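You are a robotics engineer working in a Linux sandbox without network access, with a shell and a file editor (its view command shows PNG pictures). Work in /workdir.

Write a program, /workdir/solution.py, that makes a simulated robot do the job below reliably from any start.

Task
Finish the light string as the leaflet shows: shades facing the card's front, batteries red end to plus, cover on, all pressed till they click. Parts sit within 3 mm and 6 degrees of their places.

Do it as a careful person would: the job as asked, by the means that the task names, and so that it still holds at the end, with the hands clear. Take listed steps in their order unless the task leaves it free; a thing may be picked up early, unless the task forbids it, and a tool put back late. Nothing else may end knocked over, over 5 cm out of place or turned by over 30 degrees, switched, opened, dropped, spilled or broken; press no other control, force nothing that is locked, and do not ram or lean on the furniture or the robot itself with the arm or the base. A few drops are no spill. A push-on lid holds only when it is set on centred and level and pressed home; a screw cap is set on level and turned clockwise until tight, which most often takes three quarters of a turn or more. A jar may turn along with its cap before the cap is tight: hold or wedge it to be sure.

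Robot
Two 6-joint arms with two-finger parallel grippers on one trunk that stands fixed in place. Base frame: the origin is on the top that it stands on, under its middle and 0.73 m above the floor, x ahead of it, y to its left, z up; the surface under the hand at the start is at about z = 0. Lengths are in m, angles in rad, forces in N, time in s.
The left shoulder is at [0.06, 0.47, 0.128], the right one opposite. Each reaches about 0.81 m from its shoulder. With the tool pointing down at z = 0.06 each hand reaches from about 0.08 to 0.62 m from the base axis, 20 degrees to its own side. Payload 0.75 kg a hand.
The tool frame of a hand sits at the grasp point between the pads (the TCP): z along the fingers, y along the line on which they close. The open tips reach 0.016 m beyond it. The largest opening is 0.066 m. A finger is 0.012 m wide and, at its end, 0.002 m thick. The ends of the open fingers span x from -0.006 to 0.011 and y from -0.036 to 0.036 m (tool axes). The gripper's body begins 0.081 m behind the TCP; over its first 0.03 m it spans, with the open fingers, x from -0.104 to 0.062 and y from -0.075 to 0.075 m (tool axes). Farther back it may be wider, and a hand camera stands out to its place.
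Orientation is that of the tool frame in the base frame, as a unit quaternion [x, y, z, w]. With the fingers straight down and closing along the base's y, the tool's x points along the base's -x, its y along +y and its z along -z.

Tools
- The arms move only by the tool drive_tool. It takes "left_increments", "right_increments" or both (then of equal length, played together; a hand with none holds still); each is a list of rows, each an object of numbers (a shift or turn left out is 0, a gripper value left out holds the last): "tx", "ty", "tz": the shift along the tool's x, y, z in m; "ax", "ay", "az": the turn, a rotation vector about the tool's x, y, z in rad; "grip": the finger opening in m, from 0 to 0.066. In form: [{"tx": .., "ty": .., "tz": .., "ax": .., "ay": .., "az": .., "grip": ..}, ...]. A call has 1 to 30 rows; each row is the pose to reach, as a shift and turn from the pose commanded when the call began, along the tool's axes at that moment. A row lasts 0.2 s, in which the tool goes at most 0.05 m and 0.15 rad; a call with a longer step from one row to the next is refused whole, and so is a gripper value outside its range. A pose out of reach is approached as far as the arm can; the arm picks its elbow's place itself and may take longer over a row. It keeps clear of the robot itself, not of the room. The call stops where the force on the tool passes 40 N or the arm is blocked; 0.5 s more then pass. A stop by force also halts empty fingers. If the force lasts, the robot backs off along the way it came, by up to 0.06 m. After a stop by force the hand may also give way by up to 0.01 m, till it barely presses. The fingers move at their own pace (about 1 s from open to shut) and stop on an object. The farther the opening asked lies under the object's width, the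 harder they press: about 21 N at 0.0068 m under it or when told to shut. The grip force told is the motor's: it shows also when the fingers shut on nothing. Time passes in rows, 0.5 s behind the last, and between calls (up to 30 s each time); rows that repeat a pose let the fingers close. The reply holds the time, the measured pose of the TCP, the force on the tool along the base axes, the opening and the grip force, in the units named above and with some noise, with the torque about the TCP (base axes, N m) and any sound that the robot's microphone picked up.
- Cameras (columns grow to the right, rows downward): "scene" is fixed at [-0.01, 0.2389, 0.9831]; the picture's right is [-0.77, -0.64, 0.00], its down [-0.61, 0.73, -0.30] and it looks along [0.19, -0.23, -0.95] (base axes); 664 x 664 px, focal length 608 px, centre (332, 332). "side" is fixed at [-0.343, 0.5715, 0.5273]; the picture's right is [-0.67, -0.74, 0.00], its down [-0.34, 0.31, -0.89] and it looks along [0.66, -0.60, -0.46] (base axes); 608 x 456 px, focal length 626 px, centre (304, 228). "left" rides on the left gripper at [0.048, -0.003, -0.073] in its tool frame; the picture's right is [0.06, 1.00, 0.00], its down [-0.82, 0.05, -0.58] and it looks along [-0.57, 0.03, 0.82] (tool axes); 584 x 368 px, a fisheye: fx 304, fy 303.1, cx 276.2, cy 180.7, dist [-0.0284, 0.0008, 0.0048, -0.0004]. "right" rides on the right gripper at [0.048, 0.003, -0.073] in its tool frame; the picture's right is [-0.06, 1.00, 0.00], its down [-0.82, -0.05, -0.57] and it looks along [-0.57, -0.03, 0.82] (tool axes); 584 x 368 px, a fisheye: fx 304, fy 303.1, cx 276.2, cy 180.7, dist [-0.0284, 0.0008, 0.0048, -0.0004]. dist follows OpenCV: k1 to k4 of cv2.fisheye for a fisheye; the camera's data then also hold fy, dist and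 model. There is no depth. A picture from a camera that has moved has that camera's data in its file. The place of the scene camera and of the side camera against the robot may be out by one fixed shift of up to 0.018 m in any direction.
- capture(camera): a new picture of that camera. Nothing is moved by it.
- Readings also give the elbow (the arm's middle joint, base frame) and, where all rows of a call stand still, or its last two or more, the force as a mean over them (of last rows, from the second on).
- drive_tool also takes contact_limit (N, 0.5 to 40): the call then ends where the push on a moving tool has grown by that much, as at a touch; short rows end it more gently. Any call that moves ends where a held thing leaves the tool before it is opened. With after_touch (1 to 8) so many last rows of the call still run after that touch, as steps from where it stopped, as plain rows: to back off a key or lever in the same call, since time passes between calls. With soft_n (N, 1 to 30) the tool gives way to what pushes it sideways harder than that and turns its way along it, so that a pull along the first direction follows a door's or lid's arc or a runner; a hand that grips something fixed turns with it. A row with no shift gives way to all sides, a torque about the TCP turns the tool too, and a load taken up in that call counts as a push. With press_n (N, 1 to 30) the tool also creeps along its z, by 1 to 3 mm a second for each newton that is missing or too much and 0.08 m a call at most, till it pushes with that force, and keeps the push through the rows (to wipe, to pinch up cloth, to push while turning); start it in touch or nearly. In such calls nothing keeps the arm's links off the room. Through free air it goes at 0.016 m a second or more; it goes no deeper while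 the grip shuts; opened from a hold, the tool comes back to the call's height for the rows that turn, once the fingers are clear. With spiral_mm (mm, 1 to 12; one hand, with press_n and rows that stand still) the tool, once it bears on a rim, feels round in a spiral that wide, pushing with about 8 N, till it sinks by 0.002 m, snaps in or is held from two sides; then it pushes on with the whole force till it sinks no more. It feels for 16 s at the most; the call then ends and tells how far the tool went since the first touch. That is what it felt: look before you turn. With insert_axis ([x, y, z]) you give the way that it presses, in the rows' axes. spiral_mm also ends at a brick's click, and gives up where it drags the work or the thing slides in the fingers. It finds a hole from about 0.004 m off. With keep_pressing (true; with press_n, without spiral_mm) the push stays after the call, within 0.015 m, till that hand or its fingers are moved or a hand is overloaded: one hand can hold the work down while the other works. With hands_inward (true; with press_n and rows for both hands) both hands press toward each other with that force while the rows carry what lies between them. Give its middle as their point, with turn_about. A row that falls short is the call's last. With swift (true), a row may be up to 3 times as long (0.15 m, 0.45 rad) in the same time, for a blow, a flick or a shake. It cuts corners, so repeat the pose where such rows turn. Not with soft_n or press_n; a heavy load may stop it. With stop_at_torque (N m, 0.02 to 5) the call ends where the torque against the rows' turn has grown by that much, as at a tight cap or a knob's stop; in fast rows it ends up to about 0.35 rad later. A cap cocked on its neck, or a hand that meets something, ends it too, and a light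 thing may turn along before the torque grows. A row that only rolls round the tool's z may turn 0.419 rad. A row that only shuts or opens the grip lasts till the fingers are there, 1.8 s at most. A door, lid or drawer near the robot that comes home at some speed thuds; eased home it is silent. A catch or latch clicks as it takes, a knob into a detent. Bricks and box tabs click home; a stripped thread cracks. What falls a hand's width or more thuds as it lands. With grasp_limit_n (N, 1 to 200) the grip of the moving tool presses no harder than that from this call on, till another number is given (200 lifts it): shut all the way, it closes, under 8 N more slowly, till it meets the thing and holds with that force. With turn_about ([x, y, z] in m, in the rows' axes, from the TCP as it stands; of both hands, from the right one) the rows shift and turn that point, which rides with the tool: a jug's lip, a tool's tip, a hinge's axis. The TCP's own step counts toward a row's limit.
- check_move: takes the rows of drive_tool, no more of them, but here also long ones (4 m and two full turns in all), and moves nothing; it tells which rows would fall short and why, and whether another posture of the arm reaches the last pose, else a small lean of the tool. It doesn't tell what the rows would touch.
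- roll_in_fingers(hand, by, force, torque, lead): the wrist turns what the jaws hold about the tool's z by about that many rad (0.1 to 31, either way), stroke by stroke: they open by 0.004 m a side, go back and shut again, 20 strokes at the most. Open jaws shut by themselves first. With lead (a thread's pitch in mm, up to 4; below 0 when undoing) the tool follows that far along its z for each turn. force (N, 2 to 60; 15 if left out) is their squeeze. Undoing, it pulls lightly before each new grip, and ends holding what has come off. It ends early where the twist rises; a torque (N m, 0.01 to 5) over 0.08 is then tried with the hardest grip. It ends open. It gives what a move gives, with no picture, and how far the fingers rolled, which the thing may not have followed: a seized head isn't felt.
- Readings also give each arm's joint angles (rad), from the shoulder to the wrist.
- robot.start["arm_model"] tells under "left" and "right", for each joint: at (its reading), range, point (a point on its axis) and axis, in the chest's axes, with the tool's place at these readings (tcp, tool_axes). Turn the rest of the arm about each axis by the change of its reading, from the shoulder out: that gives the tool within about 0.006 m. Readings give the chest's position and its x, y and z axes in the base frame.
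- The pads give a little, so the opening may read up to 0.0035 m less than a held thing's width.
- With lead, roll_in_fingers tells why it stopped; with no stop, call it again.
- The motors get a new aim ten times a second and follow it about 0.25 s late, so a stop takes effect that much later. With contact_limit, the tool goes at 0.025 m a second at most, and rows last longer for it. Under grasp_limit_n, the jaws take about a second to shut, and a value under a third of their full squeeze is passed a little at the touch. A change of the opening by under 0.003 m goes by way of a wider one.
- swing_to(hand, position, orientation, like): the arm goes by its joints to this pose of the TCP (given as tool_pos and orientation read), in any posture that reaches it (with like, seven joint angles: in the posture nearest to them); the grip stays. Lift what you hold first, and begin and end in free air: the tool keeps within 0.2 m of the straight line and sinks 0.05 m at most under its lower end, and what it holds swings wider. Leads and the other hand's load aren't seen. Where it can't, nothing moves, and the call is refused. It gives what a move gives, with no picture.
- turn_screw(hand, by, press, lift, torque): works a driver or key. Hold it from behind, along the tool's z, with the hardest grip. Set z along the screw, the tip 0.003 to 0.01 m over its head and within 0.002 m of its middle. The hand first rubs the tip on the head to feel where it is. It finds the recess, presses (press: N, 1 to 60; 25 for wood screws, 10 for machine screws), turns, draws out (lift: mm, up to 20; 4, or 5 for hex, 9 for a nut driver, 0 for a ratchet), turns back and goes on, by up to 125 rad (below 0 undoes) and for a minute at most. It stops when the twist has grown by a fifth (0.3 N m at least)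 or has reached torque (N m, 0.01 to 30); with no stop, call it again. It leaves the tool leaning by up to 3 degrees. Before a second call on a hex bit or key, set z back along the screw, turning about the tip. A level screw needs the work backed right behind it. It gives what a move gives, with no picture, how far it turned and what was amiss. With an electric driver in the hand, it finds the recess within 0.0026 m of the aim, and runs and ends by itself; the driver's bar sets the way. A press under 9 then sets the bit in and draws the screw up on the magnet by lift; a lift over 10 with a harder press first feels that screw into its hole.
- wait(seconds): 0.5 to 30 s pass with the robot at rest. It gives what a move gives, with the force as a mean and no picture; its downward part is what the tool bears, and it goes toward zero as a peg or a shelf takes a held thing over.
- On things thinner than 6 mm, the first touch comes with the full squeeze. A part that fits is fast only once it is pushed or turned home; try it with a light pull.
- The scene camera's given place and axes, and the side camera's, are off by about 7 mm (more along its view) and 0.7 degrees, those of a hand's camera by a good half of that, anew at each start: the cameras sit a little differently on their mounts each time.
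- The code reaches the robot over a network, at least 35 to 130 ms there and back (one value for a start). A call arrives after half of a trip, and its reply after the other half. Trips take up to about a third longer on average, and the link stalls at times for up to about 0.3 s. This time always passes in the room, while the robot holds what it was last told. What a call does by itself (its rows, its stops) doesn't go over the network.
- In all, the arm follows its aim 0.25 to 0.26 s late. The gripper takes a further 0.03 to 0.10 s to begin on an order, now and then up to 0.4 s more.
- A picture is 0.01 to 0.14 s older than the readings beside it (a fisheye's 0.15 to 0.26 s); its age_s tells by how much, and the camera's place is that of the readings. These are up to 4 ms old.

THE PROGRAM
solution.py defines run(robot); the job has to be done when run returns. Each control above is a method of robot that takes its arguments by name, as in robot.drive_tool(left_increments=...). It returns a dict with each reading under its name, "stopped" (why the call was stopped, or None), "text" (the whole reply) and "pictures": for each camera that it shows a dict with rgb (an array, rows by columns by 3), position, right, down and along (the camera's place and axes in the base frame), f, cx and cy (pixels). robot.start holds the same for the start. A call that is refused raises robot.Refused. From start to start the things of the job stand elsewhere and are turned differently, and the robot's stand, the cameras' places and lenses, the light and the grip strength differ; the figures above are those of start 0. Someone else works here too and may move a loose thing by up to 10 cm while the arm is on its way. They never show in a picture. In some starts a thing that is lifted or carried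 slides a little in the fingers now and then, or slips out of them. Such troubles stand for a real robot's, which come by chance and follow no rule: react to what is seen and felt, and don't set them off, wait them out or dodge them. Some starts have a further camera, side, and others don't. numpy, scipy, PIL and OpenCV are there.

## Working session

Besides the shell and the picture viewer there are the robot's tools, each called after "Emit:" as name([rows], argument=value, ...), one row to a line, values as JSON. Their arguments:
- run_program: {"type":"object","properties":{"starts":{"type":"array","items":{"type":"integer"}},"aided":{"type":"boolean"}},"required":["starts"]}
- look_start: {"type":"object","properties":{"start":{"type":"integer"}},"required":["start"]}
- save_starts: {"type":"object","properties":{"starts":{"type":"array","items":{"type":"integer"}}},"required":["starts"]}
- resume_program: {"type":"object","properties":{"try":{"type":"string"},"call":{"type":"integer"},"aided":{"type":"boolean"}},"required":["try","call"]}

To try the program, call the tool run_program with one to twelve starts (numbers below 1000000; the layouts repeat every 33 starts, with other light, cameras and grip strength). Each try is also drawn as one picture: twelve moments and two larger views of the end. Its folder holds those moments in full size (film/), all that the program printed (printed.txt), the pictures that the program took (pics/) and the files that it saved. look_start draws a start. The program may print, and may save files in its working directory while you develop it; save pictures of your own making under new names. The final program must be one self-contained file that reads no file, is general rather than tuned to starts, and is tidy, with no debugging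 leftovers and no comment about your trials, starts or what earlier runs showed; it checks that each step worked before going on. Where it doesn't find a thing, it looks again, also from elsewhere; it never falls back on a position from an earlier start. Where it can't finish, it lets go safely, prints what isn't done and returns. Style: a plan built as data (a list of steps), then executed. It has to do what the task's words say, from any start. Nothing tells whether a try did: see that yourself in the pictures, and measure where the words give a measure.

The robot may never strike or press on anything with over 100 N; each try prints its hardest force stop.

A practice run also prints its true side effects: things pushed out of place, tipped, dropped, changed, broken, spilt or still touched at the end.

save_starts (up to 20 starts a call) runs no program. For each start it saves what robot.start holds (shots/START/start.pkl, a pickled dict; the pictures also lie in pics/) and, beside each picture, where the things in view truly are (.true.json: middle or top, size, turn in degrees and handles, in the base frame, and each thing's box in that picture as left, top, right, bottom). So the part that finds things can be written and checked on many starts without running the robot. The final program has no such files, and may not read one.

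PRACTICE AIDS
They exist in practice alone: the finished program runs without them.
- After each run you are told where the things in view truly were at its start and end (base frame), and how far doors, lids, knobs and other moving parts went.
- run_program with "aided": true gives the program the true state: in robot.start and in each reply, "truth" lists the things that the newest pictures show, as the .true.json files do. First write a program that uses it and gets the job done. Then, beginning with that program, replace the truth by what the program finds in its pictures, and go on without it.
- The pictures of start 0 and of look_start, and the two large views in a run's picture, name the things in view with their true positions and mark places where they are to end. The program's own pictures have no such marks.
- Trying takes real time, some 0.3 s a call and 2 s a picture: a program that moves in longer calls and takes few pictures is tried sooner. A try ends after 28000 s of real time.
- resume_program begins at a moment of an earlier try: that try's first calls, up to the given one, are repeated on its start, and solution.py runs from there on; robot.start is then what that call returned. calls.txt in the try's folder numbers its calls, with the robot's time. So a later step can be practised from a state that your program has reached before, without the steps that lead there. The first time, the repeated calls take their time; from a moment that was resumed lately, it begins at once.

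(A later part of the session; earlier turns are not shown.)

```bash
cd /workdir; cat src/g_job.py
```

```text
# ---------------------------------------------------------------- the job

CARRY = 0.074  # the height of a part's underside on its way
SLACK = 0.014  # by which the fingers are wider than a part as they go down round it
LEANING = 1.0  # the most by which a hand leans as it grips or sets down
STANCES = (  # for looking at a point: its place in the tool frame, the hand's pitch, and a cost
    ((-0.07, 0, 0.10), 0, 0), ((-0.04, 0, 0.10), 0, 0.7), ((0, 0, 0.12), 0, 1.5), ((-0.12, 0, 0.10), 0, 1.6),
    ((-0.07, 0, 0.10), 0.3, 1.7), ((-0.03, 0, 0.11), -0.45, 2.0), ((-0.07, 0, 0.10), 0.55, 2.2), ((-0.16, 0, 0.08), 0, 2.3))
SLIDES = list(product((0, 0.2, -0.2, 0.4, -0.4, 0.65, -0.65), (0, 0.006)))  # of a part in the fingers: turn and shift
SEARCH = 0.0014 * np.array([  # shifts along the tool's axes to try where a part catches
    (0, 0, 0), (1, 0, 0), (-1, 0, 0), (0, 1, 0), (0, -1, 0), (1, 1, 0), (-1, -1, 0), (1, -1, 0), (-1, 1, 0)])


def raised(tool, part):
    """A tool pose lifted by as much as takes a part from this pose to the height for carrying it."""
    return tool.shifted(UP * (CARRY - part.p[2] + 0.018 * (1 - part.R[2, 2])))


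def backed(tool, distance):
    """A tool pose drawn back along the fingers."""
    return tool.shifted(-distance * tool.R[:, 2])


class Job:
    def __init__(self, robot):
        self.robot = robot
        self.arms = [Arm(robot, name) for name in ("left", "right")]
        self.room = self.overview = None

    # moving and looking

    def route(self, arm, pose, width, onward=()):
        """Joint readings along a clear way to a pose, from which the hand can go straight on to others; or None."""
        stops = [arm.joints_for(stop) for stop in (pose, *onward)]
        if any(q is None for q in stops) or not all(arm.path(a, b) for a, b in zip(stops, stops[1:])):
            return None
        for path in islice(self.room.routes(arm, stops[0], max(arm.width, width)), 3):
            if arm.permits(path[::-(len(path) // 20 + 1)][::-1] + stops[1:]):
                return path
        return None

    def can_work(self, arm, tool, raised):
        """Whether a hand can get down to a pose from above, and has a little room there."""
        self.make_room(arm)
        play = [tool.nudged(np.r_[UP * 0.06 * (-1) ** k, 0.004 * (flat(k * np.pi / 2) - UP)]) for k in np.arange(4)]
        return self.route(arm, raised, OPEN, [tool, *play]) is not None

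    def travel(self, arm, pose, grip=None, then=None):
        """Takes one hand to a pose by a clear way, and from there straight on to another; the other hand stands aside."""
        self.make_room(arm)
        self.move(arm, pose, grip, then)

    def move(self, arm, pose, grip=None, then=None):
        path = self.route(arm, pose, grip or 0, [then] if then else [])
        if path is None:
            raise Trouble(f"the {arm.name} hand has no clear way to {np.round(pose.p, 3)}")
        arm.follow(path + (arm.path(path[-1], arm.joints_for(then), 0.02)[1:] if then else []), grip)

    def make_room(self, arm):
        for other in self.arms:
            if other is not arm:
                self.park(other)

    def park(self, arm):
        aside = hanging([0.33, arm.shoulder[1], 0.2])
        if np.linalg.norm(arm.true().p - aside.p) < 0.03:
            return
        if self.room:
            self.move(arm, aside, None if arm.load else OPEN)
        else:
            arm.go(aside, OPEN, pace=0.035)

    def nearest(self, point):
        return sorted(self.arms, key=lambda arm: np.linalg.norm(arm.foot - point))

    def sight(self, arm):
        """Takes a picture with a hand; measures its load, and corrects its place by the card if that shows."""
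        view = arm.look()
        if arm.load:
            self.measure_load(arm, view)
        for part in self.room.fitted:
            view.hide(part.pose @ part.kind.cloud)
        first, card = not arm.sightings, self.room.card
        if first:
            seen, scale = match_card(view, card, 0.06, np.radians(np.arange(-12, 13, 3)), (0.8, 0.9, 1, 1.1, 1.2))
            view.pose = card @ seen.inv() @ view.pose
            view.pose.p = card.p + (view.pose.p - card.p) / scale
        pose, count, info = track_card(view, card, np.repeat([0.04, 0.015] if first else [0.01, 0.004], 3), (10, 5, 3, 2))
        if count > (100 if first else 25 if np.linalg.norm(pose.p - view.pose.p) < 0.007 else 80):
            tool = pose @ arm.lens.inv()
            lever = np.eye(6)
            lever[3:, :3] = np.cross(np.eye(3), pose.p - tool.p).T
            arm.learn(view.read, view.q, tool, lever.T @ info @ lever / 0.3 ** 2)
        view.pose, view.clear = arm.true(view.read, view.q) @ arm.lens, arm.finger_mask(view)
        return view

    def measure_load(self, arm, view):
        """Finds how the held part sits in the fingers, and hides it in the view."""
        kind, world = arm.load.kind, view.pose
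        view.pose = arm.lens
        pads, best = np.array([PAD_X, 0, kind.depth]), 0
        for pivot, slide in SLIDES:
            slid = Pose(turn([0, pivot, 0]), pads + UP * slide) @ arm.load.pose.shifted(-pads)
            fit, share = fit_outline(view, kind, slid, [0.03 if kind.profile else 0.01, 0.03, 0.01, 0.003, 0.001, 0.003], (16, 8, 4, 2, 2))
            if share > best + 0.1:
                pose, best = fit, share
            if best > 0.68:
                break
        if arm.width < 0.004 or best < 0.4:
            raise Trouble(f"the {kind.name} is not in the fingers as it should be")
        if kind.face and arm.load.turned:
            turned, shown = find_face(view, kind, pose)
            pose = turned if shown > 0.3 else pose
        arm.load.pose = pose
        view.hide(pose @ kind.cloud)
        view.pose = world

    def viewpoints(self, arm, point, preference):
        """Poses from which a hand looks at a point on the table; preference gives the cost of each hand yaw."""
        options = product(np.radians(np.arange(-180, 180, 15)), STANCES)
        for yaw, (seen, pitch, _) in sorted(options, key=lambda option: preference(option[0]) + option[1][2]):
            tool = hanging(point * [1, 1, 0], yaw, pitch)
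            tool = tool.shifted(-tool.R @ seen)
            if self.room.allows(arm, tool, margin=0.014):
                yield tool

    def look_at(self, arm, point, preference):
        self.make_room(arm)
        for tool in islice(self.viewpoints(arm, point, preference), 30):
            path = self.route(arm, tool, OPEN, [tool.shifted(-UP * 0.01)])
            if path:
                arm.follow(path, OPEN)
                return self.sight(arm)
        raise Trouble(f"the {arm.name} hand cannot look at {np.round(point, 3)}")

    # finding things

    def fixed_view(self, camera, card):
        """A picture of a fixed camera whose pose is corrected by the card, and the card's pose; or None."""
        view = View(self.robot.capture(camera=camera)["pictures"][camera])
        seen, _ = match_card(view, card or upright([0.25, 0, CARD_TOP]), 0.15, np.radians(np.arange(-21, 22, 3)))
        pose, count, _ = track_card(view, seen, [0.012] * 3 + [0.015] * 3, (6, 4, 2, 2))
        if count < 80:
            return None
        seen = view.pose @ pose.inv() @ seen
        card = card or upright([*seen.p[:2], CARD_TOP], seen.yaw)
        view.pose = card @ seen.inv() @ view.pose
        return view, card

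    def survey(self):
        """Finds the card, the leaflet and the parts, and has each hand take its bearings from the card."""
        for arm in self.arms:
            self.park(arm)
        for camera in (name for name in ("scene", "side") if name in self.robot.start["pictures"]):
            found = self.fixed_view(camera, None)
            if found:
                break
        else:
            raise Trouble("the card is not in view")
        self.overview, card = found
        self.camera = camera
        self.room = Room(card, match_leaflet(self.overview, card)[0])
        self.room.take_stock(self.overview, card.p, 0.5)
        for arm in self.arms[::-1]:
            side = np.sign(arm.shoulder[1])
            found = arm.find_fingers(View(self.robot.start["pictures"][arm.name])) or arm.find_fingers(arm.look())
            for place in ([-0.07, 0.17 * side, 0.14], [-0.04, 0.12 * side, 0.10]):
                self.travel(arm, hanging(card @ place), OPEN)
                found = found or arm.find_fingers(arm.look())
                self.sight(arm)
            if not (found and arm.sightings):
                raise Trouble(f"the {arm.name} camera does not show its fingers and the card")

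    def search(self, kind):
        """Looks over the table anew, with the fixed camera and then, while this kind is lacking, with the hands."""
        room = self.room
        for arm in self.arms:
            self.park(arm)
        view = View(self.robot.capture(camera=self.camera)["pictures"][self.camera])
        view.pose, self.overview, room.loose = self.overview.pose, view, []
        room.take_stock(view, room.card.p, 0.5)
        for x, y in product((0.27, 0.1, 0.44), (-0.12, -0.3, -0.45, 0.45, 0.3, 0.12)):
            if not room.lacks(kind):
                return
            point = np.array([x, y, 0])
            arm = self.nearest(point)[0]
            bearing = heading(point - arm.foot)
            with suppress(Trouble):
                room.take_stock(self.look_at(arm, point, lambda yaw: abs(wrap(yaw - bearing))), point, 0.12)

    def choose(self, kind, arm):
        """The loose part of this kind that is in the way on the card, or else is handiest for an arm."""
        if self.room.lacks(kind):
            self.search(kind)
        parts = [part for part in self.room.loose if part.kind is kind]
        if not parts:
            raise Trouble(f"no loose {kind.name} is to be seen")
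        return min(parts, key=lambda part: (self.room.from_holder(part.pose) > 0, np.linalg.norm(part.pose.p - arm.foot)))

    def starts(self, view, part):
        """Groups of poses from which a part's outline is sought in a view, the likeliest first."""
        room, kind, expected = self.room, part.kind, part.pose
        others = [other.pose.p for other in room.loose if other is not part and other.kind is kind and other.score > 0.6]
        seen = [other.pose for other in room.sightings(view, kind, expected.p, 0.13, 0.2)
                if all(np.linalg.norm(other.pose.p - p) > 0.02 for p in others)]
        seen = sorted(seen, key=lambda pose: np.linalg.norm(pose.p - expected.p))[:3]
        if kind not in room.fallen:
            return [[upright([*pose.p[:2], expected.p[2]], pose.yaw + a) for a in kind.lookalikes or (0,)]
                    for pose in [expected] * part.studied + seen]
        ways = [way for pose in seen for way in ways_to_lie(view, kind, pose, room.floors(pose))]
        pose = fit_fallen((*part.views, view)[-2:], kind, [expected] * part.studied + ways, expected)
        return [] if pose is None else [[pose if pose.tilt > 0.12 else upright(pose.p, pose.yaw)]]

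    def locate(self, view, part):
        """Measures a loose part's pose in a view, also if it lies some way off. Returns whether it is there."""
        kind, expected = part.kind, part.pose
        sigma = [0.003, 0.003, 0.1 if kind.lookalikes else 0.001, 0.01, 0.01, 0.002]
        for starts in self.starts(view, part):
            pose, share = max((fit_outline(view, kind, start, sigma, (16, 8, 4, 2, 2)) for start in starts),
                              key=lambda fit: fit[1])
            if share > 0.5:
                off = expected.inv() @ pose
                pose = pose.spun((wrap(off.yaw, kind.period) if kind.lookalikes else 0) - off.yaw)
                moved = np.linalg.norm(off.p[:2]) > 0.01 or off.tilt > 0.3
                part.pose, part.score = pose if pose.tilt > 0.1 else upright(pose.p, pose.yaw), 2.0
                part.studied, part.turned = True, (part.turned and not moved) or not kind.face
                part.views = (*part.views[-1:], view)
                return True
        return False

    def study(self, arm, part):
        """Looks at a loose part, from several sides if it fell or faces away. Returns whether it is there."""
        tried, hint, misses, fallen = [], None, 0, part.kind in self.room.fallen

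        def cost(yaw):
            if hint is not None:
                return 2 * abs(wrap(yaw - hint))
            fresh = min([abs(wrap(yaw - before)) for before in tried] + [2.0])
            return 0.3 * abs(wrap(yaw - arm.true().yaw)) - 2 * fresh

        for _ in range(5):
            view = self.look_at(arm, part.pose.p, cost)
            tried.append(arm.true().yaw)
            if not self.locate(view, part):
                misses += 1
                if misses > fallen:
                    return False
                continue
            if not (part.turned or part.tipped):
                pose, shown = find_face(view, part.kind, part.pose)
                hint = pose.yaw if 0.06 < shown <= 0.4 and hint is None else None
                if shown > 0.4:
                    part.pose, part.turned = pose, True
            if (part.turned or part.tipped) and len(part.views) > fallen:
                break
        return True

    def give_up(self, part):
        """Looks over the table again for a part that isn't as it was seen; a place that misleads twice is left."""
        doubted, part.score = part.score < 0.6, 0
        self.search(part.kind)
        for other in self.room.loose:
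            if other.kind is part.kind and np.linalg.norm((other.pose.p - part.pose.p)[:2]) < 0.015:
                other.score = 0.5
                if doubted:
                    self.room.loose.remove(other)
                    self.room.mistaken.append(other)
                elif self.room.fallen:
                    self.room.fallen.add(part.kind)
                break

    # taking parts

    def grasps(self, arm, part, for_fitting):
        """Clear grips on a loose part, the best first: its pose as one of its like poses, and the hand's turns."""
        kind = part.kind
        poses = [part.pose.spun(a) for a in np.arange(0, 6.28, kind.period or np.pi / 12)]
        if for_fitting:
            options = product(poses, kind.leeway if part.turned else (), (0,), kind.rolls)
        else:
            pitches = np.arange(-180, 180, 6) if part.tipped else (0, 15, -15, 25, -25, 35, -35)
            options = product(poses, kind.grips, np.radians(pitches), kind.rolls)

        def cost(option):
            pose, yaw, pitch, roll = option
            awry = abs(yaw) if for_fitting else 5 * abs(yaw - kind.squared(yaw))
            return 4 * awry + 8 * (abs(pitch) + abs(roll)) + 0.3 * abs(wrap(pose.yaw + kind.side + yaw))

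        wedged = kind.lookalikes and self.room.from_holder(part.pose) < 0
        for margin, (pose, *turns) in product((0.007, 0.001, -0.008)[:3 if wedged else 2], sorted(options, key=cost)):
            tool, opening = pose @ kind.grasp(*turns), kind.width(turns[0]) + SLACK
            if (tool.tilt > np.pi - LEANING and not (part.tipped and abs(tool.R[2, 1]) > 0.135)
                    and self.room.allows(arm, tool.shifted(UP * 0.003), opening, margin, but=part)
                    and self.room.allows(arm, backed(tool, 0.045), margin=abs(margin), but=part)
                    and self.room.allows(arm, raised(tool, pose))):
                yield pose, turns

    def grips(self, arms, part, for_fitting):
        """Those grips of these arms that the robot can get to."""
        for arm in arms:
            for pose, turns in self.grasps(arm, part, for_fitting):
                tool = pose @ part.kind.grasp(*turns)
                if self.can_work(arm, tool, raised(tool, pose)):
                    yield arm, pose, turns

    def pick(self, part, arm, pose, turns):
        """Takes a part up, after a last look at it. Returns False, with the hand raised, if it isn't as expected."""
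        kind, (yaw, pitch, _) = part.kind, turns
        grasp, opening = kind.grasp(*turns), kind.width(yaw) + SLACK
        above = raised(pose @ grasp, pose)
        self.travel(arm, above, OPEN, then=backed(pose @ grasp, 0.045))
        part.pose = pose
        there = self.locate(self.sight(arm), part)
        waist = upright(UP * kind.waist)
        off = (part.pose @ waist).minus(pose @ waist)
        if not there or np.linalg.norm(off[3:]) > 0.011 or abs(off[2]) > 0.25 or np.linalg.norm(off[:2]) > 0.4:
            part.studied = there
            arm.go(above)
            return False
        tool = (pose @ waist).nudged(off * [0, 0, 1, 1, 1, 1]) @ waist.inv() @ grasp
        arm.go(backed(tool, 0.04), opening, tolerance=0.0015)
        arm.go(tool.shifted(UP * (0.015 if kind in self.room.fallen else 0.007)), pace=0.015, tolerance=0.001)
        arm.lower(tool, TOUCH, beyond=0.005 if kind.lookalikes else 0.0)
        arm.ease()
        arm.grip(0)
        part.views = ()
        if abs(arm.width - kind.width(kind.squared(yaw))) > 0.006:
            arm.grip(opening)
            arm.go(above)
            part.studied = False
            return False
        self.room.loose.remove(part)
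        part.pose, arm.load = kind.grasp(kind.squared(yaw), pitch).inv(), part
        arm.go(raised(tool, pose), pace=0.02)
        return True

    def free_points(self, arm, fitter):
        """Points of the table with room for an arm's load that the fitter reaches too, the best first."""
        room, kind = self.room, arm.load.kind
        points, colour, seen = self.overview.from_above([0.2, 0, 0], 0.36, 0.01)
        reach = np.linalg.norm(kind.extent[:2]) if kind.lookalikes else kind.extent[0]
        bare = cv2.distanceTransform((is_white(colour) & seen).astype(np.uint8), cv2.DIST_L2, 3) * 0.01 > reach + 0.01
        points, bare = points[::2, ::2].reshape(-1, 3), bare[::2, ::2].ravel()
        gap = np.min([room.gaps(points, solid) for solid in room.solids(arm)] + [room.bounds(points)], 0) - reach
        far = np.max([np.linalg.norm(points - a.foot, axis=1) for a in (arm, fitter)], 0)
        cost = 0.3 * ~bare + 3 * (0.04 - gap).clip(0) + abs(far - 0.3) + 0.3 * np.linalg.norm(points - arm.true().p, axis=1)
        roomy = np.min([np.linalg.norm(points - a.foot, axis=1) for a in self.arms], 0) > 0.22
        roomy &= (np.linalg.norm(points, axis=1) > 0.115) & (points[:, 0] > 0.07)
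        usable = np.flatnonzero((gap > 0.015) & (far < 0.565) & roomy)
        return points[usable[cost[usable].argsort()][:60]]

    def handy(self, arm, part):
        """Whether an arm can grip a part for fitting it or, if it has tipped over, so as to turn it up."""
        if part.tipped:
            return any(abs(turns[1]) < part.pose.tilt - 0.6 for _, turns in islice(self.grasps(arm, part, False), 1))
        return any(self.grasps(arm, Part(part.kind, upright(part.pose.p, part.pose.yaw), turned=True), True))

    def free_places(self, arm, fitter):
        """Poses in which an arm can set its load down, as nearly upright as it can, so that it is handy for the fitter."""
        room, kind, grasp = self.room, arm.load.kind, arm.load.pose.inv()
        lean = np.pi - grasp.tilt
        axis = unit(np.cross(UP, grasp.R[:, 2])) if lean < 3 else grasp.R[:, 1]
        tilts = [tilt for tilt in ((0, 0.25, LYING, np.pi) if kind.profile else (0,)) if abs(lean - tilt) < LEANING]
        yaws = np.radians([0, 45, -45, 90, -90, 135, -135, 180])
        for tilt, point, yaw in product(tilts, self.free_points(arm, fitter), yaws):
            place = kind.resting(turn(UP * yaw) @ turn(axis * tilt), point)
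            tool = place @ grasp
            if (room.allows(arm, tool, arm.width + SLACK) and room.allows(arm, raised(tool, place))
                    and self.handy(fitter, Part(kind, place)) and self.can_work(arm, tool, raised(tool, place))):
                yield place

    def set_down(self, arm, fitter):
        """Puts the load on the table, within the fitter's reach."""
        part = arm.load
        place = next(self.free_places(arm, fitter), None)
        if place is None:
            raise Trouble(f"there is no free place for the {part.kind.name}")
        tool = place @ part.pose.inv()
        self.travel(arm, raised(tool, place), then=tool.shifted(UP * 0.04))
        try:
            self.sight(arm)
        except Trouble:
            part.studied = False
            self.room.fallen.add(part.kind)
        if self.room.allows(arm, place @ part.pose.inv(), bounds_only=True):
            tool = place @ part.pose.inv()
        arm.go(tool.shifted(UP * (0.014 if part.studied else 0.03)), pace=0.015)
        arm.lower(tool, TOUCH, step=0.003)
        self.let_go(arm, self.room.loose)
        if not part.tipped:
            part.pose.p[2] = 0
        part.studied &= place.tilt < 0.1

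    def let_go(self, arm, among, opening=None):
        """Opens the fingers where they are and lifts them clear; the part joins a list."""
        part, tool = arm.load, arm.true()
        arm.ease()
        arm.grip(min(opening or arm.width + SLACK, OPEN))
        arm.load, part.pose = None, tool @ part.pose
        if not part.tipped:
            part.pose = upright(part.pose.p, part.pose.yaw)
        among.append(part)
        arm.go(raised(tool, part.pose), pace=0.02)
        return part

    def fetch(self, kind, seat):
        """Gets a part into a hand with the grip for fitting it, unless it has fallen onto the seat. Returns the arm."""
        tool = raised(seat @ kind.grasp(), seat)
        able = [arm for arm in self.nearest(seat.p) if self.room.allows(arm, tool, margin=0.004, bounds_only=True)]
        if not able:
            raise Trouble("neither hand reaches the place")
        for _ in range(10):
            part = self.choose(kind, able[0])
            if not (part.studied and part.turned):
                if not self.study(self.nearest(part.pose.p)[0], part):
                    self.give_up(part)
                    continue
                if part.lies_at(seat):
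                    self.room.loose.remove(part)
                    self.room.fitted.append(part)
                    return able[0]
            direct = next(self.grips(able, part, True), None)
            grip = direct or next(self.grips(self.nearest(part.pose.p), part, False), None)
            if grip is None:
                raise Trouble(f"the {kind.name} cannot be gripped where it is")
            if self.pick(part, *grip):
                if direct:
                    return grip[0]
                self.set_down(grip[0], grip[0] if grip[1].tilt > TIPPED else able[0])
        raise Trouble(f"the {kind.name} could not be taken up")

    # fitting parts

    def set_on(self, arm, seat, way):
        """Lowers the load onto its seat, trying a little to each side if it catches, and lets go of it there."""
        part = arm.load
        over = raised(seat @ part.pose.inv(), seat)
        first = over.shifted(way.survey)
        self.travel(arm, first if self.room.allows(arm, first, arm.width, bounds_only=True) else over)
        self.sight(arm)
        arm.go(raised(seat @ part.pose.inv(), seat))
        for offset in SEARCH:
            arm.go((seat @ part.pose.inv()).shifted(UP * (way.hover + 0.004)), pace=0.015, tolerance=0.001)
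            self.sight(arm)
            goal = seat.shifted(way.aim) @ part.pose.inv()
            goal = goal.shifted(goal.R @ offset)
            arm.go(goal.shifted(UP * way.hover), tolerance=0.0005)
            part.clicked, left = arm.lower(goal, way.force, way.entered)
            if part.clicked or left < way.entered:
                return self.let_go(arm, self.room.fitted, way.opening)
            arm.ease()
            arm.go(arm.true().shifted(UP * 0.008), touching=True)
        raise Trouble(f"the {part.kind.name} does not go onto its place")

    def press(self, arm, part, seat, force):
        """Presses on a part's top with the shut fingertips until it clicks."""
        top = seat.p + UP * part.kind.extent[2]
        goal = hanging(top, seat.yaw + part.kind.side)
        goal = goal.shifted(-goal.R @ [PAD_X, 0, TIP_Z])
        self.travel(arm, goal.shifted(UP * 0.05), 0.004)
        arm.go(goal.shifted(UP * 0.02), tolerance=0.001)
        self.sight(arm)
        arm.go(goal.shifted(UP * 0.014), tolerance=0.0007)
        clicked, _ = arm.lower(goal, force)
        part.clicked |= clicked
        arm.ease()
        arm.go(goal.shifted(UP * 0.05))

    def adjust(self, arm, part, seat, force):
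        """Grips a shade on its bulb, turns it to the front, and presses it if it hasn't clicked."""
        grasp = part.kind.grasp(np.clip(wrap(seat.yaw - part.pose.yaw) / 2, -0.5, 0.5))
        tool = upright([*seat.p[:2], part.pose.p[2]], part.pose.yaw) @ grasp
        self.travel(arm, raised(tool, seat), OPEN, then=tool.shifted(UP * 0.045))
        self.sight(arm)
        arm.go(tool.shifted(UP * 0.04), part.kind.width(0) + SLACK, tolerance=0.001)
        arm.go(tool, pace=0.015, tolerance=0.0007)
        arm.grip(0)
        self.room.fitted.remove(part)
        part.pose, arm.load = grasp.inv(), part
        self.sight(arm)
        goal = seat @ part.pose.inv()
        arm.go(Pose(turn(UP * wrap(goal.yaw - arm.true().yaw)) @ arm.true().R, arm.true().p), touching=True)
        if not part.clicked:
            part.clicked, _ = arm.lower(arm.true().shifted(-UP * 0.004), force)
        self.let_go(arm, self.room.fitted)

    def inspect(self, arm, part, seat):
        """Measures how a part lies at its seat. Returns its turn and shift from there."""
        kind = part.kind
        view = self.look_at(arm, seat.p, lambda yaw: 2 * abs(wrap(yaw - seat.yaw - kind.side)))
        pose, share = fit_outline(view, kind, seat, [0.02, 0.02, 0.05, 0.002, 0.002, 0.004], (12, 6, 3, 2, 2))
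        if kind.face:
            pose, shown = find_face(view, kind, pose)
            pose = pose if shown > 0.2 else pose.spun(1.0)
        if share < 0.55:
            if not part.clicked:
                self.room.fitted.remove(part)
                self.room.fallen.add(kind)
            raise Trouble(f"the {kind.name} is not seen on its place")
        part.pose = upright(pose.p, pose.yaw if kind.period else seat.yaw)
        return part.pose.minus(seat)

    def fit(self, kind, place, way):
        """Fits one part at a place on the card, and sees that it sits there."""
        seat = self.room.card @ upright(place)
        part = next((part for part in self.room.fitted
                     if part.kind is kind and np.linalg.norm((part.pose.p - seat.p)[:2]) < 0.012), None)
        arm = self.nearest(seat.p)[0]
        if part is None:
            arm = self.fetch(kind, seat)
            part = self.set_on(arm, seat, way) if arm.load else self.room.fitted[-1]
        for _ in range(3):
            if way.push and not part.clicked:
                self.press(arm, part, seat, way.push)
            off = self.inspect(arm, part, seat)
            home = off[5] < (0.004 if part.clicked else 0.001) and np.linalg.norm(off[3:5]) < 0.004
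            if home and abs(off[2]) < np.radians(3.5):
                part.pose = seat
                return
            if not way.push:
                self.adjust(arm, part, seat, way.force)
        if not part.clicked:
            self.room.fitted.remove(part)
            self.room.loose.append(part)
            self.room.fallen.add(kind)
        raise Trouble(f"the {kind.name} does not sit right")

    # after trouble, and at the end

    def recover(self):
        """Lifts the hands, and sets down what they hold."""
        for arm in self.arms:
            arm.ease()
            if arm.load and arm.width < 0.004:
                self.room.fallen.add(arm.load.kind)
                arm.load = None
            if not arm.load and arm.width < OPEN - 0.02 and arm.true().p[2] < 0.07:
                arm.grip(arm.width + 0.008)
            tool = arm.true()
            if tool.p[2] < 0.085:
                arm.go(tool.shifted(UP * (0.095 - tool.p[2])), pace=0.015)
            if arm.load:
                self.set_down(arm, arm)

    def stand_clear(self):
        for arm in self.arms:
            self.park(arm)
```

```bash
cd /workdir; cat src/c_card.py src/d_arm.py
```

```text
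# ---------------------------------------------------------------- the card

CARD_TOP = 0.012
CARD_FIELD = np.array([0.057, 0.187])  # half sizes of the dark field inside the orange border
RING_RADIUS = 0.017
BULBS = np.array([[-0.022 * (-1) ** k, 0.160 - 0.046 * k, 0.0] for k in range(6)])  # x runs from the front back
BOX = np.array([0.0, -0.1385, 0.0])
PRINT_COLOURS = (is_orange, is_white, is_purple, is_red)


def card_edges():
    """Points on the rims of the rings, the border and the plus label: normals toward the dark field, colour numbers."""
    round_ = flat(np.arange(48) * np.pi / 24)
    parts = [(bulb + RING_RADIUS * round_, round_, k % 3) for k, bulb in enumerate(BULBS)]
    for middle, half, sense, colour in ((0.0, CARD_FIELD, -1, 0), (-0.178, (0.0242, 0.006), 1, 3)):
        points, outward = rectangle(half, 0.003)
        parts.append((points + [0, middle, 0], sense * outward, colour))
    points, outward = (np.vstack([part[i] for part in parts]) for i in (0, 1))
    return points, np.cross(UP, outward), outward, np.concatenate([[k] * len(p) for p, _, k in parts])


CARD_EDGES = card_edges()


def match_card(view, card, span, yaws, scales=(1.0,), cell=0.003):
    """The card near a guess, from a match of its colours seen from above. Returns its pose and its apparent scale."""
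    points, colour, seen = view.from_above(card.p, 0.21 + span, cell)
    dark = is_navy(colour)
    layers = np.dstack([test(colour) & seen & ~dark for test in PRINT_COLOURS[:3]] + [dark & seen]).astype(np.float32)
    margin = round(span / cell)
    square = points[margin:-margin, margin:-margin] - card.p
    best = (0.0, card, 1.0)
    for yaw in card.yaw + np.asarray(yaws):
        for scale in scales:
            x = square @ turn(UP * yaw) / scale
            inner = (abs(x[..., :2]) < CARD_FIELD).all(-1)
            rim = (abs(x[..., :2]) < CARD_FIELD + 0.012).all(-1) & ~inner
            pattern = inner[..., None] * [-0.3, -0.3, -0.3, 0.1] + rim[..., None] * [0, 0, 0, -0.5]
            for k, bulb in enumerate(BULBS):
                d = np.linalg.norm(x - bulb, axis=-1)
                pattern[d < RING_RADIUS] = [0, 0, 0, -0.5]
                pattern[(d < RING_RADIUS) & (d > 0.010), k % 3] = 1
            response = cv2.matchTemplate(layers, pattern.astype(np.float32), cv2.TM_CCORR)
            _, score, _, (j, i) = cv2.minMaxLoc(response / scale ** 2)
            if score > best[0]:
                best = (score, upright(card.p + [(i - margin) * cell, (j - margin) * cell, 0], yaw), scale)
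    return best[1:]


def track_card(view, card, sigma, reaches):
    """Fits the camera's pose to the card's edges. Returns it with the count of edge points and their information."""
    points, tangents, outward, colours = CARD_EDGES
    points, tangents, outward = card @ points, tangents @ card.R.T, outward @ card.R.T
    rows = np.arange(len(points))
    pose = view.pose
    for reach in reaches:
        u, n = view.normals(points, tangents, outward, pose)
        found, w = view.edges(u, n, reach, brightness, 9, outside=is_navy,
                              inside=lambda c: np.stack([test(c) for test in PRINT_COLOURS])[colours, rows])
        seen = (w > 0) & view.shows(u - 2 * n)
        pose, e, info = refine(pose, lambda at: ((view.pixels(points[seen], at) - found[seen]) * n[seen]).sum(1),
                               view.pose, sigma, reach / 5, 3)
    return pose, int((abs(e) < 0.7).sum()), info


# ---------------------------------------------------------------- the arms

JOINTS = [0, 1, 3, 4, 5, 6]
PLAY = np.array([4.0, 1.3, 7.5, 2.4, 1.3, 3.8]) * 1e-3  # rad by which a joint's friction holds it behind its aim
PLAY_PER_REACH = np.array([0, 0.023, 0, 0, 0, 0])  # and more of that for each metre from the shoulder
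ERROR_SIZES = np.array([0.008, 0.008, 0.008, 0.025, 0.025, 0.04]  # the joints' zeros
                       + [0.006] * 2  # sag of shoulder and elbow
                       + [0.006, 0.006, 0.02] + [0.02, 0.02, 0.006]  # turn and shift of the arm's foot
                       + [0.008] * 2 + [0.0015] * 2)  # tilt and shift of the fingers on the wrist
OPEN = 0.066
TOUCH = 4.5  # N
PAD_X, TIP_Z = 0.0032, 0.0168  # the middle of the fingertips in the tool frame
FINGER_TIP = np.array([[0.0081, 0.0, TIP_Z], [-0.0016, 0.0, TIP_Z], [0.0081, 0.0021, TIP_Z]])
FINGER_EDGES = (  # start, direction, outward side, stretch and count for the outline's straight edges
    (FINGER_TIP[0], [-1, 0, 0], [0, 0, 1], (0.0012, 0.0085), 6),
    (FINGER_TIP[1], [-0.168, 0, -1], [-1, 0, 0], (0.002, 0.045), 14),
    (FINGER_TIP[2], [0.238, 0.305, -1], [0, 1, 0.3], (0.002, 0.020), 14))


def finger_edges(width):
    points, tangents, outward = [], [], []
    for mirror in ([1, -1, 1], [1, 1, 1]):
        for start, way, out, stretch, count in FINGER_EDGES:
            points.append((start + [0, width / 2, 0] + np.linspace(*stretch, count)[:, None] * way) * mirror)
            tangents.append(np.tile(np.multiply(way, mirror), (count, 1)))
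            outward.append(np.tile(np.multiply(out, mirror), (count, 1)))
    return np.vstack(points), np.vstack(tangents), np.vstack(outward)


class Arm:
    """One arm: its kinematics, its aim, and the estimate of where it truly is for what it reads."""

    def __init__(self, robot, name):
        self.robot, self.name = robot, name
        self.model = robot.start["arm_model"][name]
        self.chest = np.array(robot.start["chest position"])
        self.shoulder = self.chest + self.model["point"][1]
        self.sense = self.model["axis"][0][2]
        self.limits = np.array(self.model["range"])[JOINTS]
        self.note(robot.start)
        self.aim, self.bias = self.q.copy(), np.zeros(6)
        self.lens = self.nominal = self.read.inv() @ View(robot.start["pictures"][name]).given
        self.errors, self.sightings = np.zeros(len(ERROR_SIZES)), []
        self.load = None  # the part in the fingers, with its pose in the tool frame

    # kinematics of the readings

    def chain(self, q):
        """The tool's pose for these joint readings, and the joints' axes and places."""
        moved, axes, places = Pose(np.eye(3), self.chest), [], []
        for j, angle in zip(JOINTS, q):
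            axis, point = unit(np.array(self.model["axis"][j])), np.array(self.model["point"][j])
            axes.append(moved.R @ axis)
            places.append(moved @ point)
            R = turn(axis * (angle - self.model["at"][j]))
            moved = moved @ Pose(R, point - R @ point)
        u, _, vt = np.linalg.svd(np.array(self.model["tool_axes"]).T)
        return moved @ Pose(u @ vt, np.array(self.model["tcp"])), np.array(axes), np.array(places)

    def jacobian(self, q):
        pose, axes, places = self.chain(q)
        return pose, np.vstack([axes.T, np.cross(axes, pose.p - places).T])

    def solve(self, pose, q=None):
        """Joint readings for a read pose with the elbow up, or None if it is out of reach."""
        if q is None:
            bearing = heading(pose.p - self.shoulder)
            q = np.array([self.sense * bearing, 0.0, 1.6, 0.0, 1.5, self.sense * wrap(bearing - pose.yaw)])
        for _ in range(30):
            now, J = self.jacobian(q)
            miss = pose.minus(now)
            if abs(miss).max() < 1e-6:
                return q
            step = np.linalg.solve(J.T @ J + 1e-6 * np.eye(6), J.T @ miss)
            q = q + step / max(1, abs(step).max() / 0.4)
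        return None

    def note(self, reply):
        self.reply = reply
        self.read = Pose(Rotation.from_quat(reply[self.name + "_orientation"]).as_matrix(),
                         np.array(reply[self.name + "_tool_pos"]))
        rough = np.array(reply[self.name + "_joint angles"])[JOINTS]
        exact = self.solve(self.read, rough)
        self.q = rough if exact is None else exact
        self.width = reply[self.name + "_gripper_width"]
        self.force = np.array(reply[self.name + "_force"])

    # from readings to the truth

    def error_terms(self, q):
        """The true tool's turn and shift for each unit of the errors listed in ERROR_SIZES."""
        pose, J = self.jacobian(q)
        sag = J[:, 1:3] * J[5, 1:3] / 0.3
        base = np.eye(6)
        base[3:, :3] = np.cross(np.eye(3), pose.p - self.shoulder).T
        return np.hstack([J, sag, base, np.kron(np.eye(2), pose.R[:, :2])])

    def true(self, read=None, q=None):
        read, q = (self.read, self.q) if read is None else (read, q)
        return read.nudged(self.error_terms(q) @ self.errors)

    @property
    def foot(self):
        """Where the arm stands on the table."""
        return (self.shoulder + self.errors[11:14]) * [1, 1, 0]

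    def joints_for(self, pose):
        """The joint readings at which the tool truly is at this pose, or None."""
        q = self.solve(pose)
        for _ in range(2):
            if q is not None:
                off = self.error_terms(q) @ self.errors
                q = self.solve(Pose(turn(-off[:3]) @ pose.R, pose.p - off[3:]), q)
        inside = q is not None and (q > self.limits[:, 0] + 0.03).all() and (q < self.limits[:, 1] - 0.03).all()
        return q if inside else None

    def learn(self, read, q, seen, info):
        """Takes in that the tool was seen at one pose while it read another; nearby sightings count most."""
        self.sightings.append((q, self.error_terms(q), seen.minus(read), np.linalg.inv(info + np.eye(6))))
        normal, right = np.diag(1 / ERROR_SIZES ** 2), np.zeros(len(ERROR_SIZES))
        for age, (then, terms, off, spread) in enumerate(reversed(self.sightings)):
            scatter = np.array([0.003] * 3 + [0.0007] * 3) * (0.3 + min(2 * np.linalg.norm(then - q), 1) + 0.1 * age)
            weight = np.linalg.inv(spread + np.diag(scatter ** 2))
            normal += terms.T @ weight @ terms
            right += terms.T @ weight @ off
        self.errors = np.linalg.solve(normal, right)

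    def find_fingers(self, view):
        """Finds the camera's true place on the hand from the outline of the open fingers."""
        view.clear[:] = 1
        points, tangents, outward = finger_edges(self.width)
        _, n = view.normals(points, tangents, outward, self.nominal)
        shifts = np.stack(np.meshgrid(*[np.arange(-0.014, 0.0141, 0.001)] * 3), -1).reshape(-1, 3)
        u = view.pixels(points - shifts[:, None], self.nominal)
        shade = cv2.GaussianBlur(np.log(brightness(view.rgb) + 15), (0, 0), 1.2)
        contrast = (view.sample(u + 2.5 * n, shade) - view.sample(u - 2.5 * n, shade)).clip(-0.3, 0.7).mean(1)
        lens = self.nominal.shifted(shifts[contrast.argmax()])
        for reach in (5, 3, 2):
            u, n = view.normals(points, tangents, outward, lens)
            found, w = view.edges(u, n, reach, lambda c: -brightness(c), 15)
            lens, e, _ = refine(lens, lambda at: w * ((view.pixels(points, at) - found) * n).sum(1),
                                self.nominal, [0.003] * 3 + [0.01] * 3, reach / 4)
        if (w * (abs(e) < 0.7)).mean() < 0.75:
            return False
        self.lens = lens
        return True

    def finger_mask(self, view):
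        """1 where the picture is clear of the fingers."""
        mask = np.ones(view.rgb.shape[:2], np.uint8)
        s = np.linspace(0, 1, 12)[:, None]
        outline = np.array([FINGER_TIP[1] + [-0.0126, 0, -0.075], FINGER_TIP[1], FINGER_TIP[0], FINGER_TIP[2],
                            FINGER_TIP[2] + [0.0095, 0.0122, -0.04], [0.02, 0.06, -0.03], [-0.03, 0.06, -0.07]])
        outline = np.vstack([a + s * (b - a) for a, b in zip(outline, np.roll(outline, -1, 0))])
        for mirror in ([1, -1, 1], [1, 1, 1]):
            u = view.pixels((outline + [0, self.width / 2, 0]) * mirror, self.lens)
            cv2.fillPoly(mask, [u.round().astype(np.int32)], 0)
        return cv2.erode(mask, np.ones((3, 3), np.uint8)).astype(np.float32)

    def look(self):
        view = View(self.robot.capture(camera=self.name)["pictures"][self.name])
        view.clear = self.finger_mask(view)
        view.read = view.given @ self.nominal.inv()
        q = self.solve(view.read, self.q)
        view.q = self.q if q is None else q
        view.pose = self.true(view.read, view.q) @ self.lens
        return view

    # motion

    def rows(self, poses, grip=None):
        """Rows that lead through these read poses."""
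        back, rows, turned = self.chain(self.aim)[0].inv(), [], np.zeros(3)
        for pose in poses:
            step = back @ pose
            short = rotvec(step.R)
            turned = min(short, short - 2 * np.pi * unit(short), key=lambda v: np.linalg.norm(v - turned))
            rows.append(dict(zip(("tx", "ty", "tz", "ax", "ay", "az"), map(float, np.r_[step.p, turned]))))
            if grip is not None:
                rows[-1]["grip"] = float(grip)
        return rows

    def permits(self, path):
        """Whether the robot finds the way through these joint readings in reach, and clear of itself."""
        rows = self.rows([self.chain(q + self.bias)[0] for q in path])
        return "fall short" not in self.robot.check_move(**{self.name + "_increments": rows})["text"]

    def drive(self, aims, grip=None, touching=False):
        """Plays joint aims, one a row, and comes to rest; learns in free air how far the joints sag."""
        before = self.q
        rows = self.rows([self.chain(aim)[0] for aim in aims], grip)
        reply = self.robot.drive_tool(**{self.name + "_increments": rows + 2 * rows[-1:]})
        self.note(reply)
        moved = self.q - before
        if reply["stopped"] or "out of reach" in reply["text"]:
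            self.aim, self.bias = self.q.copy(), np.zeros(6)
            raise Trouble(f"the {self.name} hand was stopped: {reply['stopped'] or 'out of reach'}")
        self.aim = np.array(aims[-1])
        if not touching:
            lag, play = self.aim - self.q, self.play(self.q)
            self.bias = np.where(abs(moved) > 0.004, lag - play * np.sign(moved),
                                 np.clip(self.bias, lag - 1.5 * play, lag + 1.5 * play))

    def play(self, q):
        return PLAY + PLAY_PER_REACH * np.linalg.norm((self.chain(q)[0].p - self.shoulder)[:2])

    def lead(self, q, start=None):
        """The aim that brings the joints to rest at q, past their friction."""
        way = q - (self.q if start is None else start)
        return q + self.bias + self.play(q) * np.clip(way / 0.001, -1, 1)

    def path(self, start, goal, pace=0.035):
        """Joint readings along a straight line of the tool, which turns the way its wrist allows; or None."""
        a, b = self.chain(start)[0], self.chain(goal)[0]
        swing = self.sense * ((goal[0] - goal[5]) - (start[0] - start[5]))
        tilt = rotvec(turn(-UP * swing) @ b.R @ a.R.T)
        count = int(np.ceil(max(np.linalg.norm(b.p - a.p) / pace, (abs(swing) + np.linalg.norm(tilt)) / 0.125, 1)))
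        path = [start]
        for s in np.arange(1, count + 1) / count:
            q = self.solve(Pose(turn(UP * swing * s) @ turn(tilt * s) @ a.R, a.p + s * (b.p - a.p)), path[-1])
            if q is None or (q < self.limits[:, 0]).any() or (q > self.limits[:, 1]).any():
                return None
            path.append(q)
        return path

    def follow(self, path, grip=None, touching=False):
        for first in range(0, len(path) - 1, 24):
            part = path[first:first + 25]
            self.drive([self.lead(b, a) for a, b in zip(part, part[1:])], grip, touching)

    def go(self, pose, grip=None, pace=0.025, tolerance=None, touching=False):
        """Moves the true tool straight to a pose; with a tolerance (m), corrects until it rests that near."""
        goal = self.joints_for(pose)
        path = None if goal is None else self.path(self.q, goal, pace)
        if path is None:
            raise Trouble(f"the {self.name} hand does not reach {np.round(pose.p, 3)}")
        self.follow(path, grip, touching)
        if tolerance:
            self.settle(goal, tolerance)

    def tip_jacobian(self):
        J = self.jacobian(self.q)[1]
        J[3:] += np.cross(J[:3].T, self.read.R[:, 2] * TIP_Z).T
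        return J

    def settle(self, goal, tolerance, tries=6):
        """Corrects the fingertips' place, leaving stiff joints alone where the wrist can make up for them."""
        weights = np.array([0.04, 0.04, 0.06, 1, 1, 0.4]) / tolerance
        for _ in range(tries):
            A = self.tip_jacobian() * weights[:, None]
            miss = A @ (goal - self.q)
            if np.linalg.norm(miss) < 1:
                break
            for free in ([4], [3, 4], [3, 4, 5], [0, 3, 4, 5], [0, 1, 3, 4, 5], [0, 2, 3, 4, 5], range(6)):
                step = np.zeros(6)
                step[free] = np.linalg.lstsq(A[:, free], miss, rcond=None)[0]
                if np.linalg.norm(A @ step - miss) < 0.7:
                    break
            self.drive([np.where(step != 0, self.lead(self.q + step), self.aim)])

    def lower(self, goal, force, light=None, step=0.002, beyond=0.035):
        """Steps down toward a pose, held in line by the wrist, until a snap is heard or the push reaches the force.

        Higher above the goal than light (m), a mere touch ends it. Returns whether it snapped, and the height left.
        """
        top = self.true().p[2] - goal.p[2]
        origin, start, rest = self.joints_for(goal.shifted(UP * top)), self.q, self.aim
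        trim, free, left = np.zeros(6), None, top
        for count, height in enumerate(np.arange(top - step, -beyond, -step)):
            way = self.joints_for(goal.shifted(UP * height)) - origin
            aim = np.where([0, 1, 1, 0, 1, 0], self.lead(start + way, start + way - 1e3 * way), rest + way)
            self.drive([aim + trim], touching=True)
            miss = goal @ [0, 0, TIP_Z] - self.true() @ [0, 0, TIP_Z]
            left = -miss[2]
            if count == 1:
                free = self.force[2]
            push = 0 if free is None else self.force[2] - free
            if self.snaps():
                return True, left
            if push > (TOUCH if light is not None and left > light else force):
                break
            if push < TOUCH and (light is None or left > light + 0.003) and np.linalg.norm(miss[:2]) > 0.0004:
                trim[3:5] += 0.7 * np.linalg.solve(self.tip_jacobian()[3:5, 3:5], miss[:2])
                trim = trim.clip(-0.015, 0.015)
        return False, left

    def snaps(self):
        return sum(line.count("snap") + line.count("click") for line in self.reply["text"].splitlines()
                   if line.startswith("heard"))

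    def ease(self):
        """Stops pushing, without moving."""
        self.drive([self.q + self.bias], touching=True)

    def grip(self, width):
        self.drive([self.aim], width, touching=True)
```

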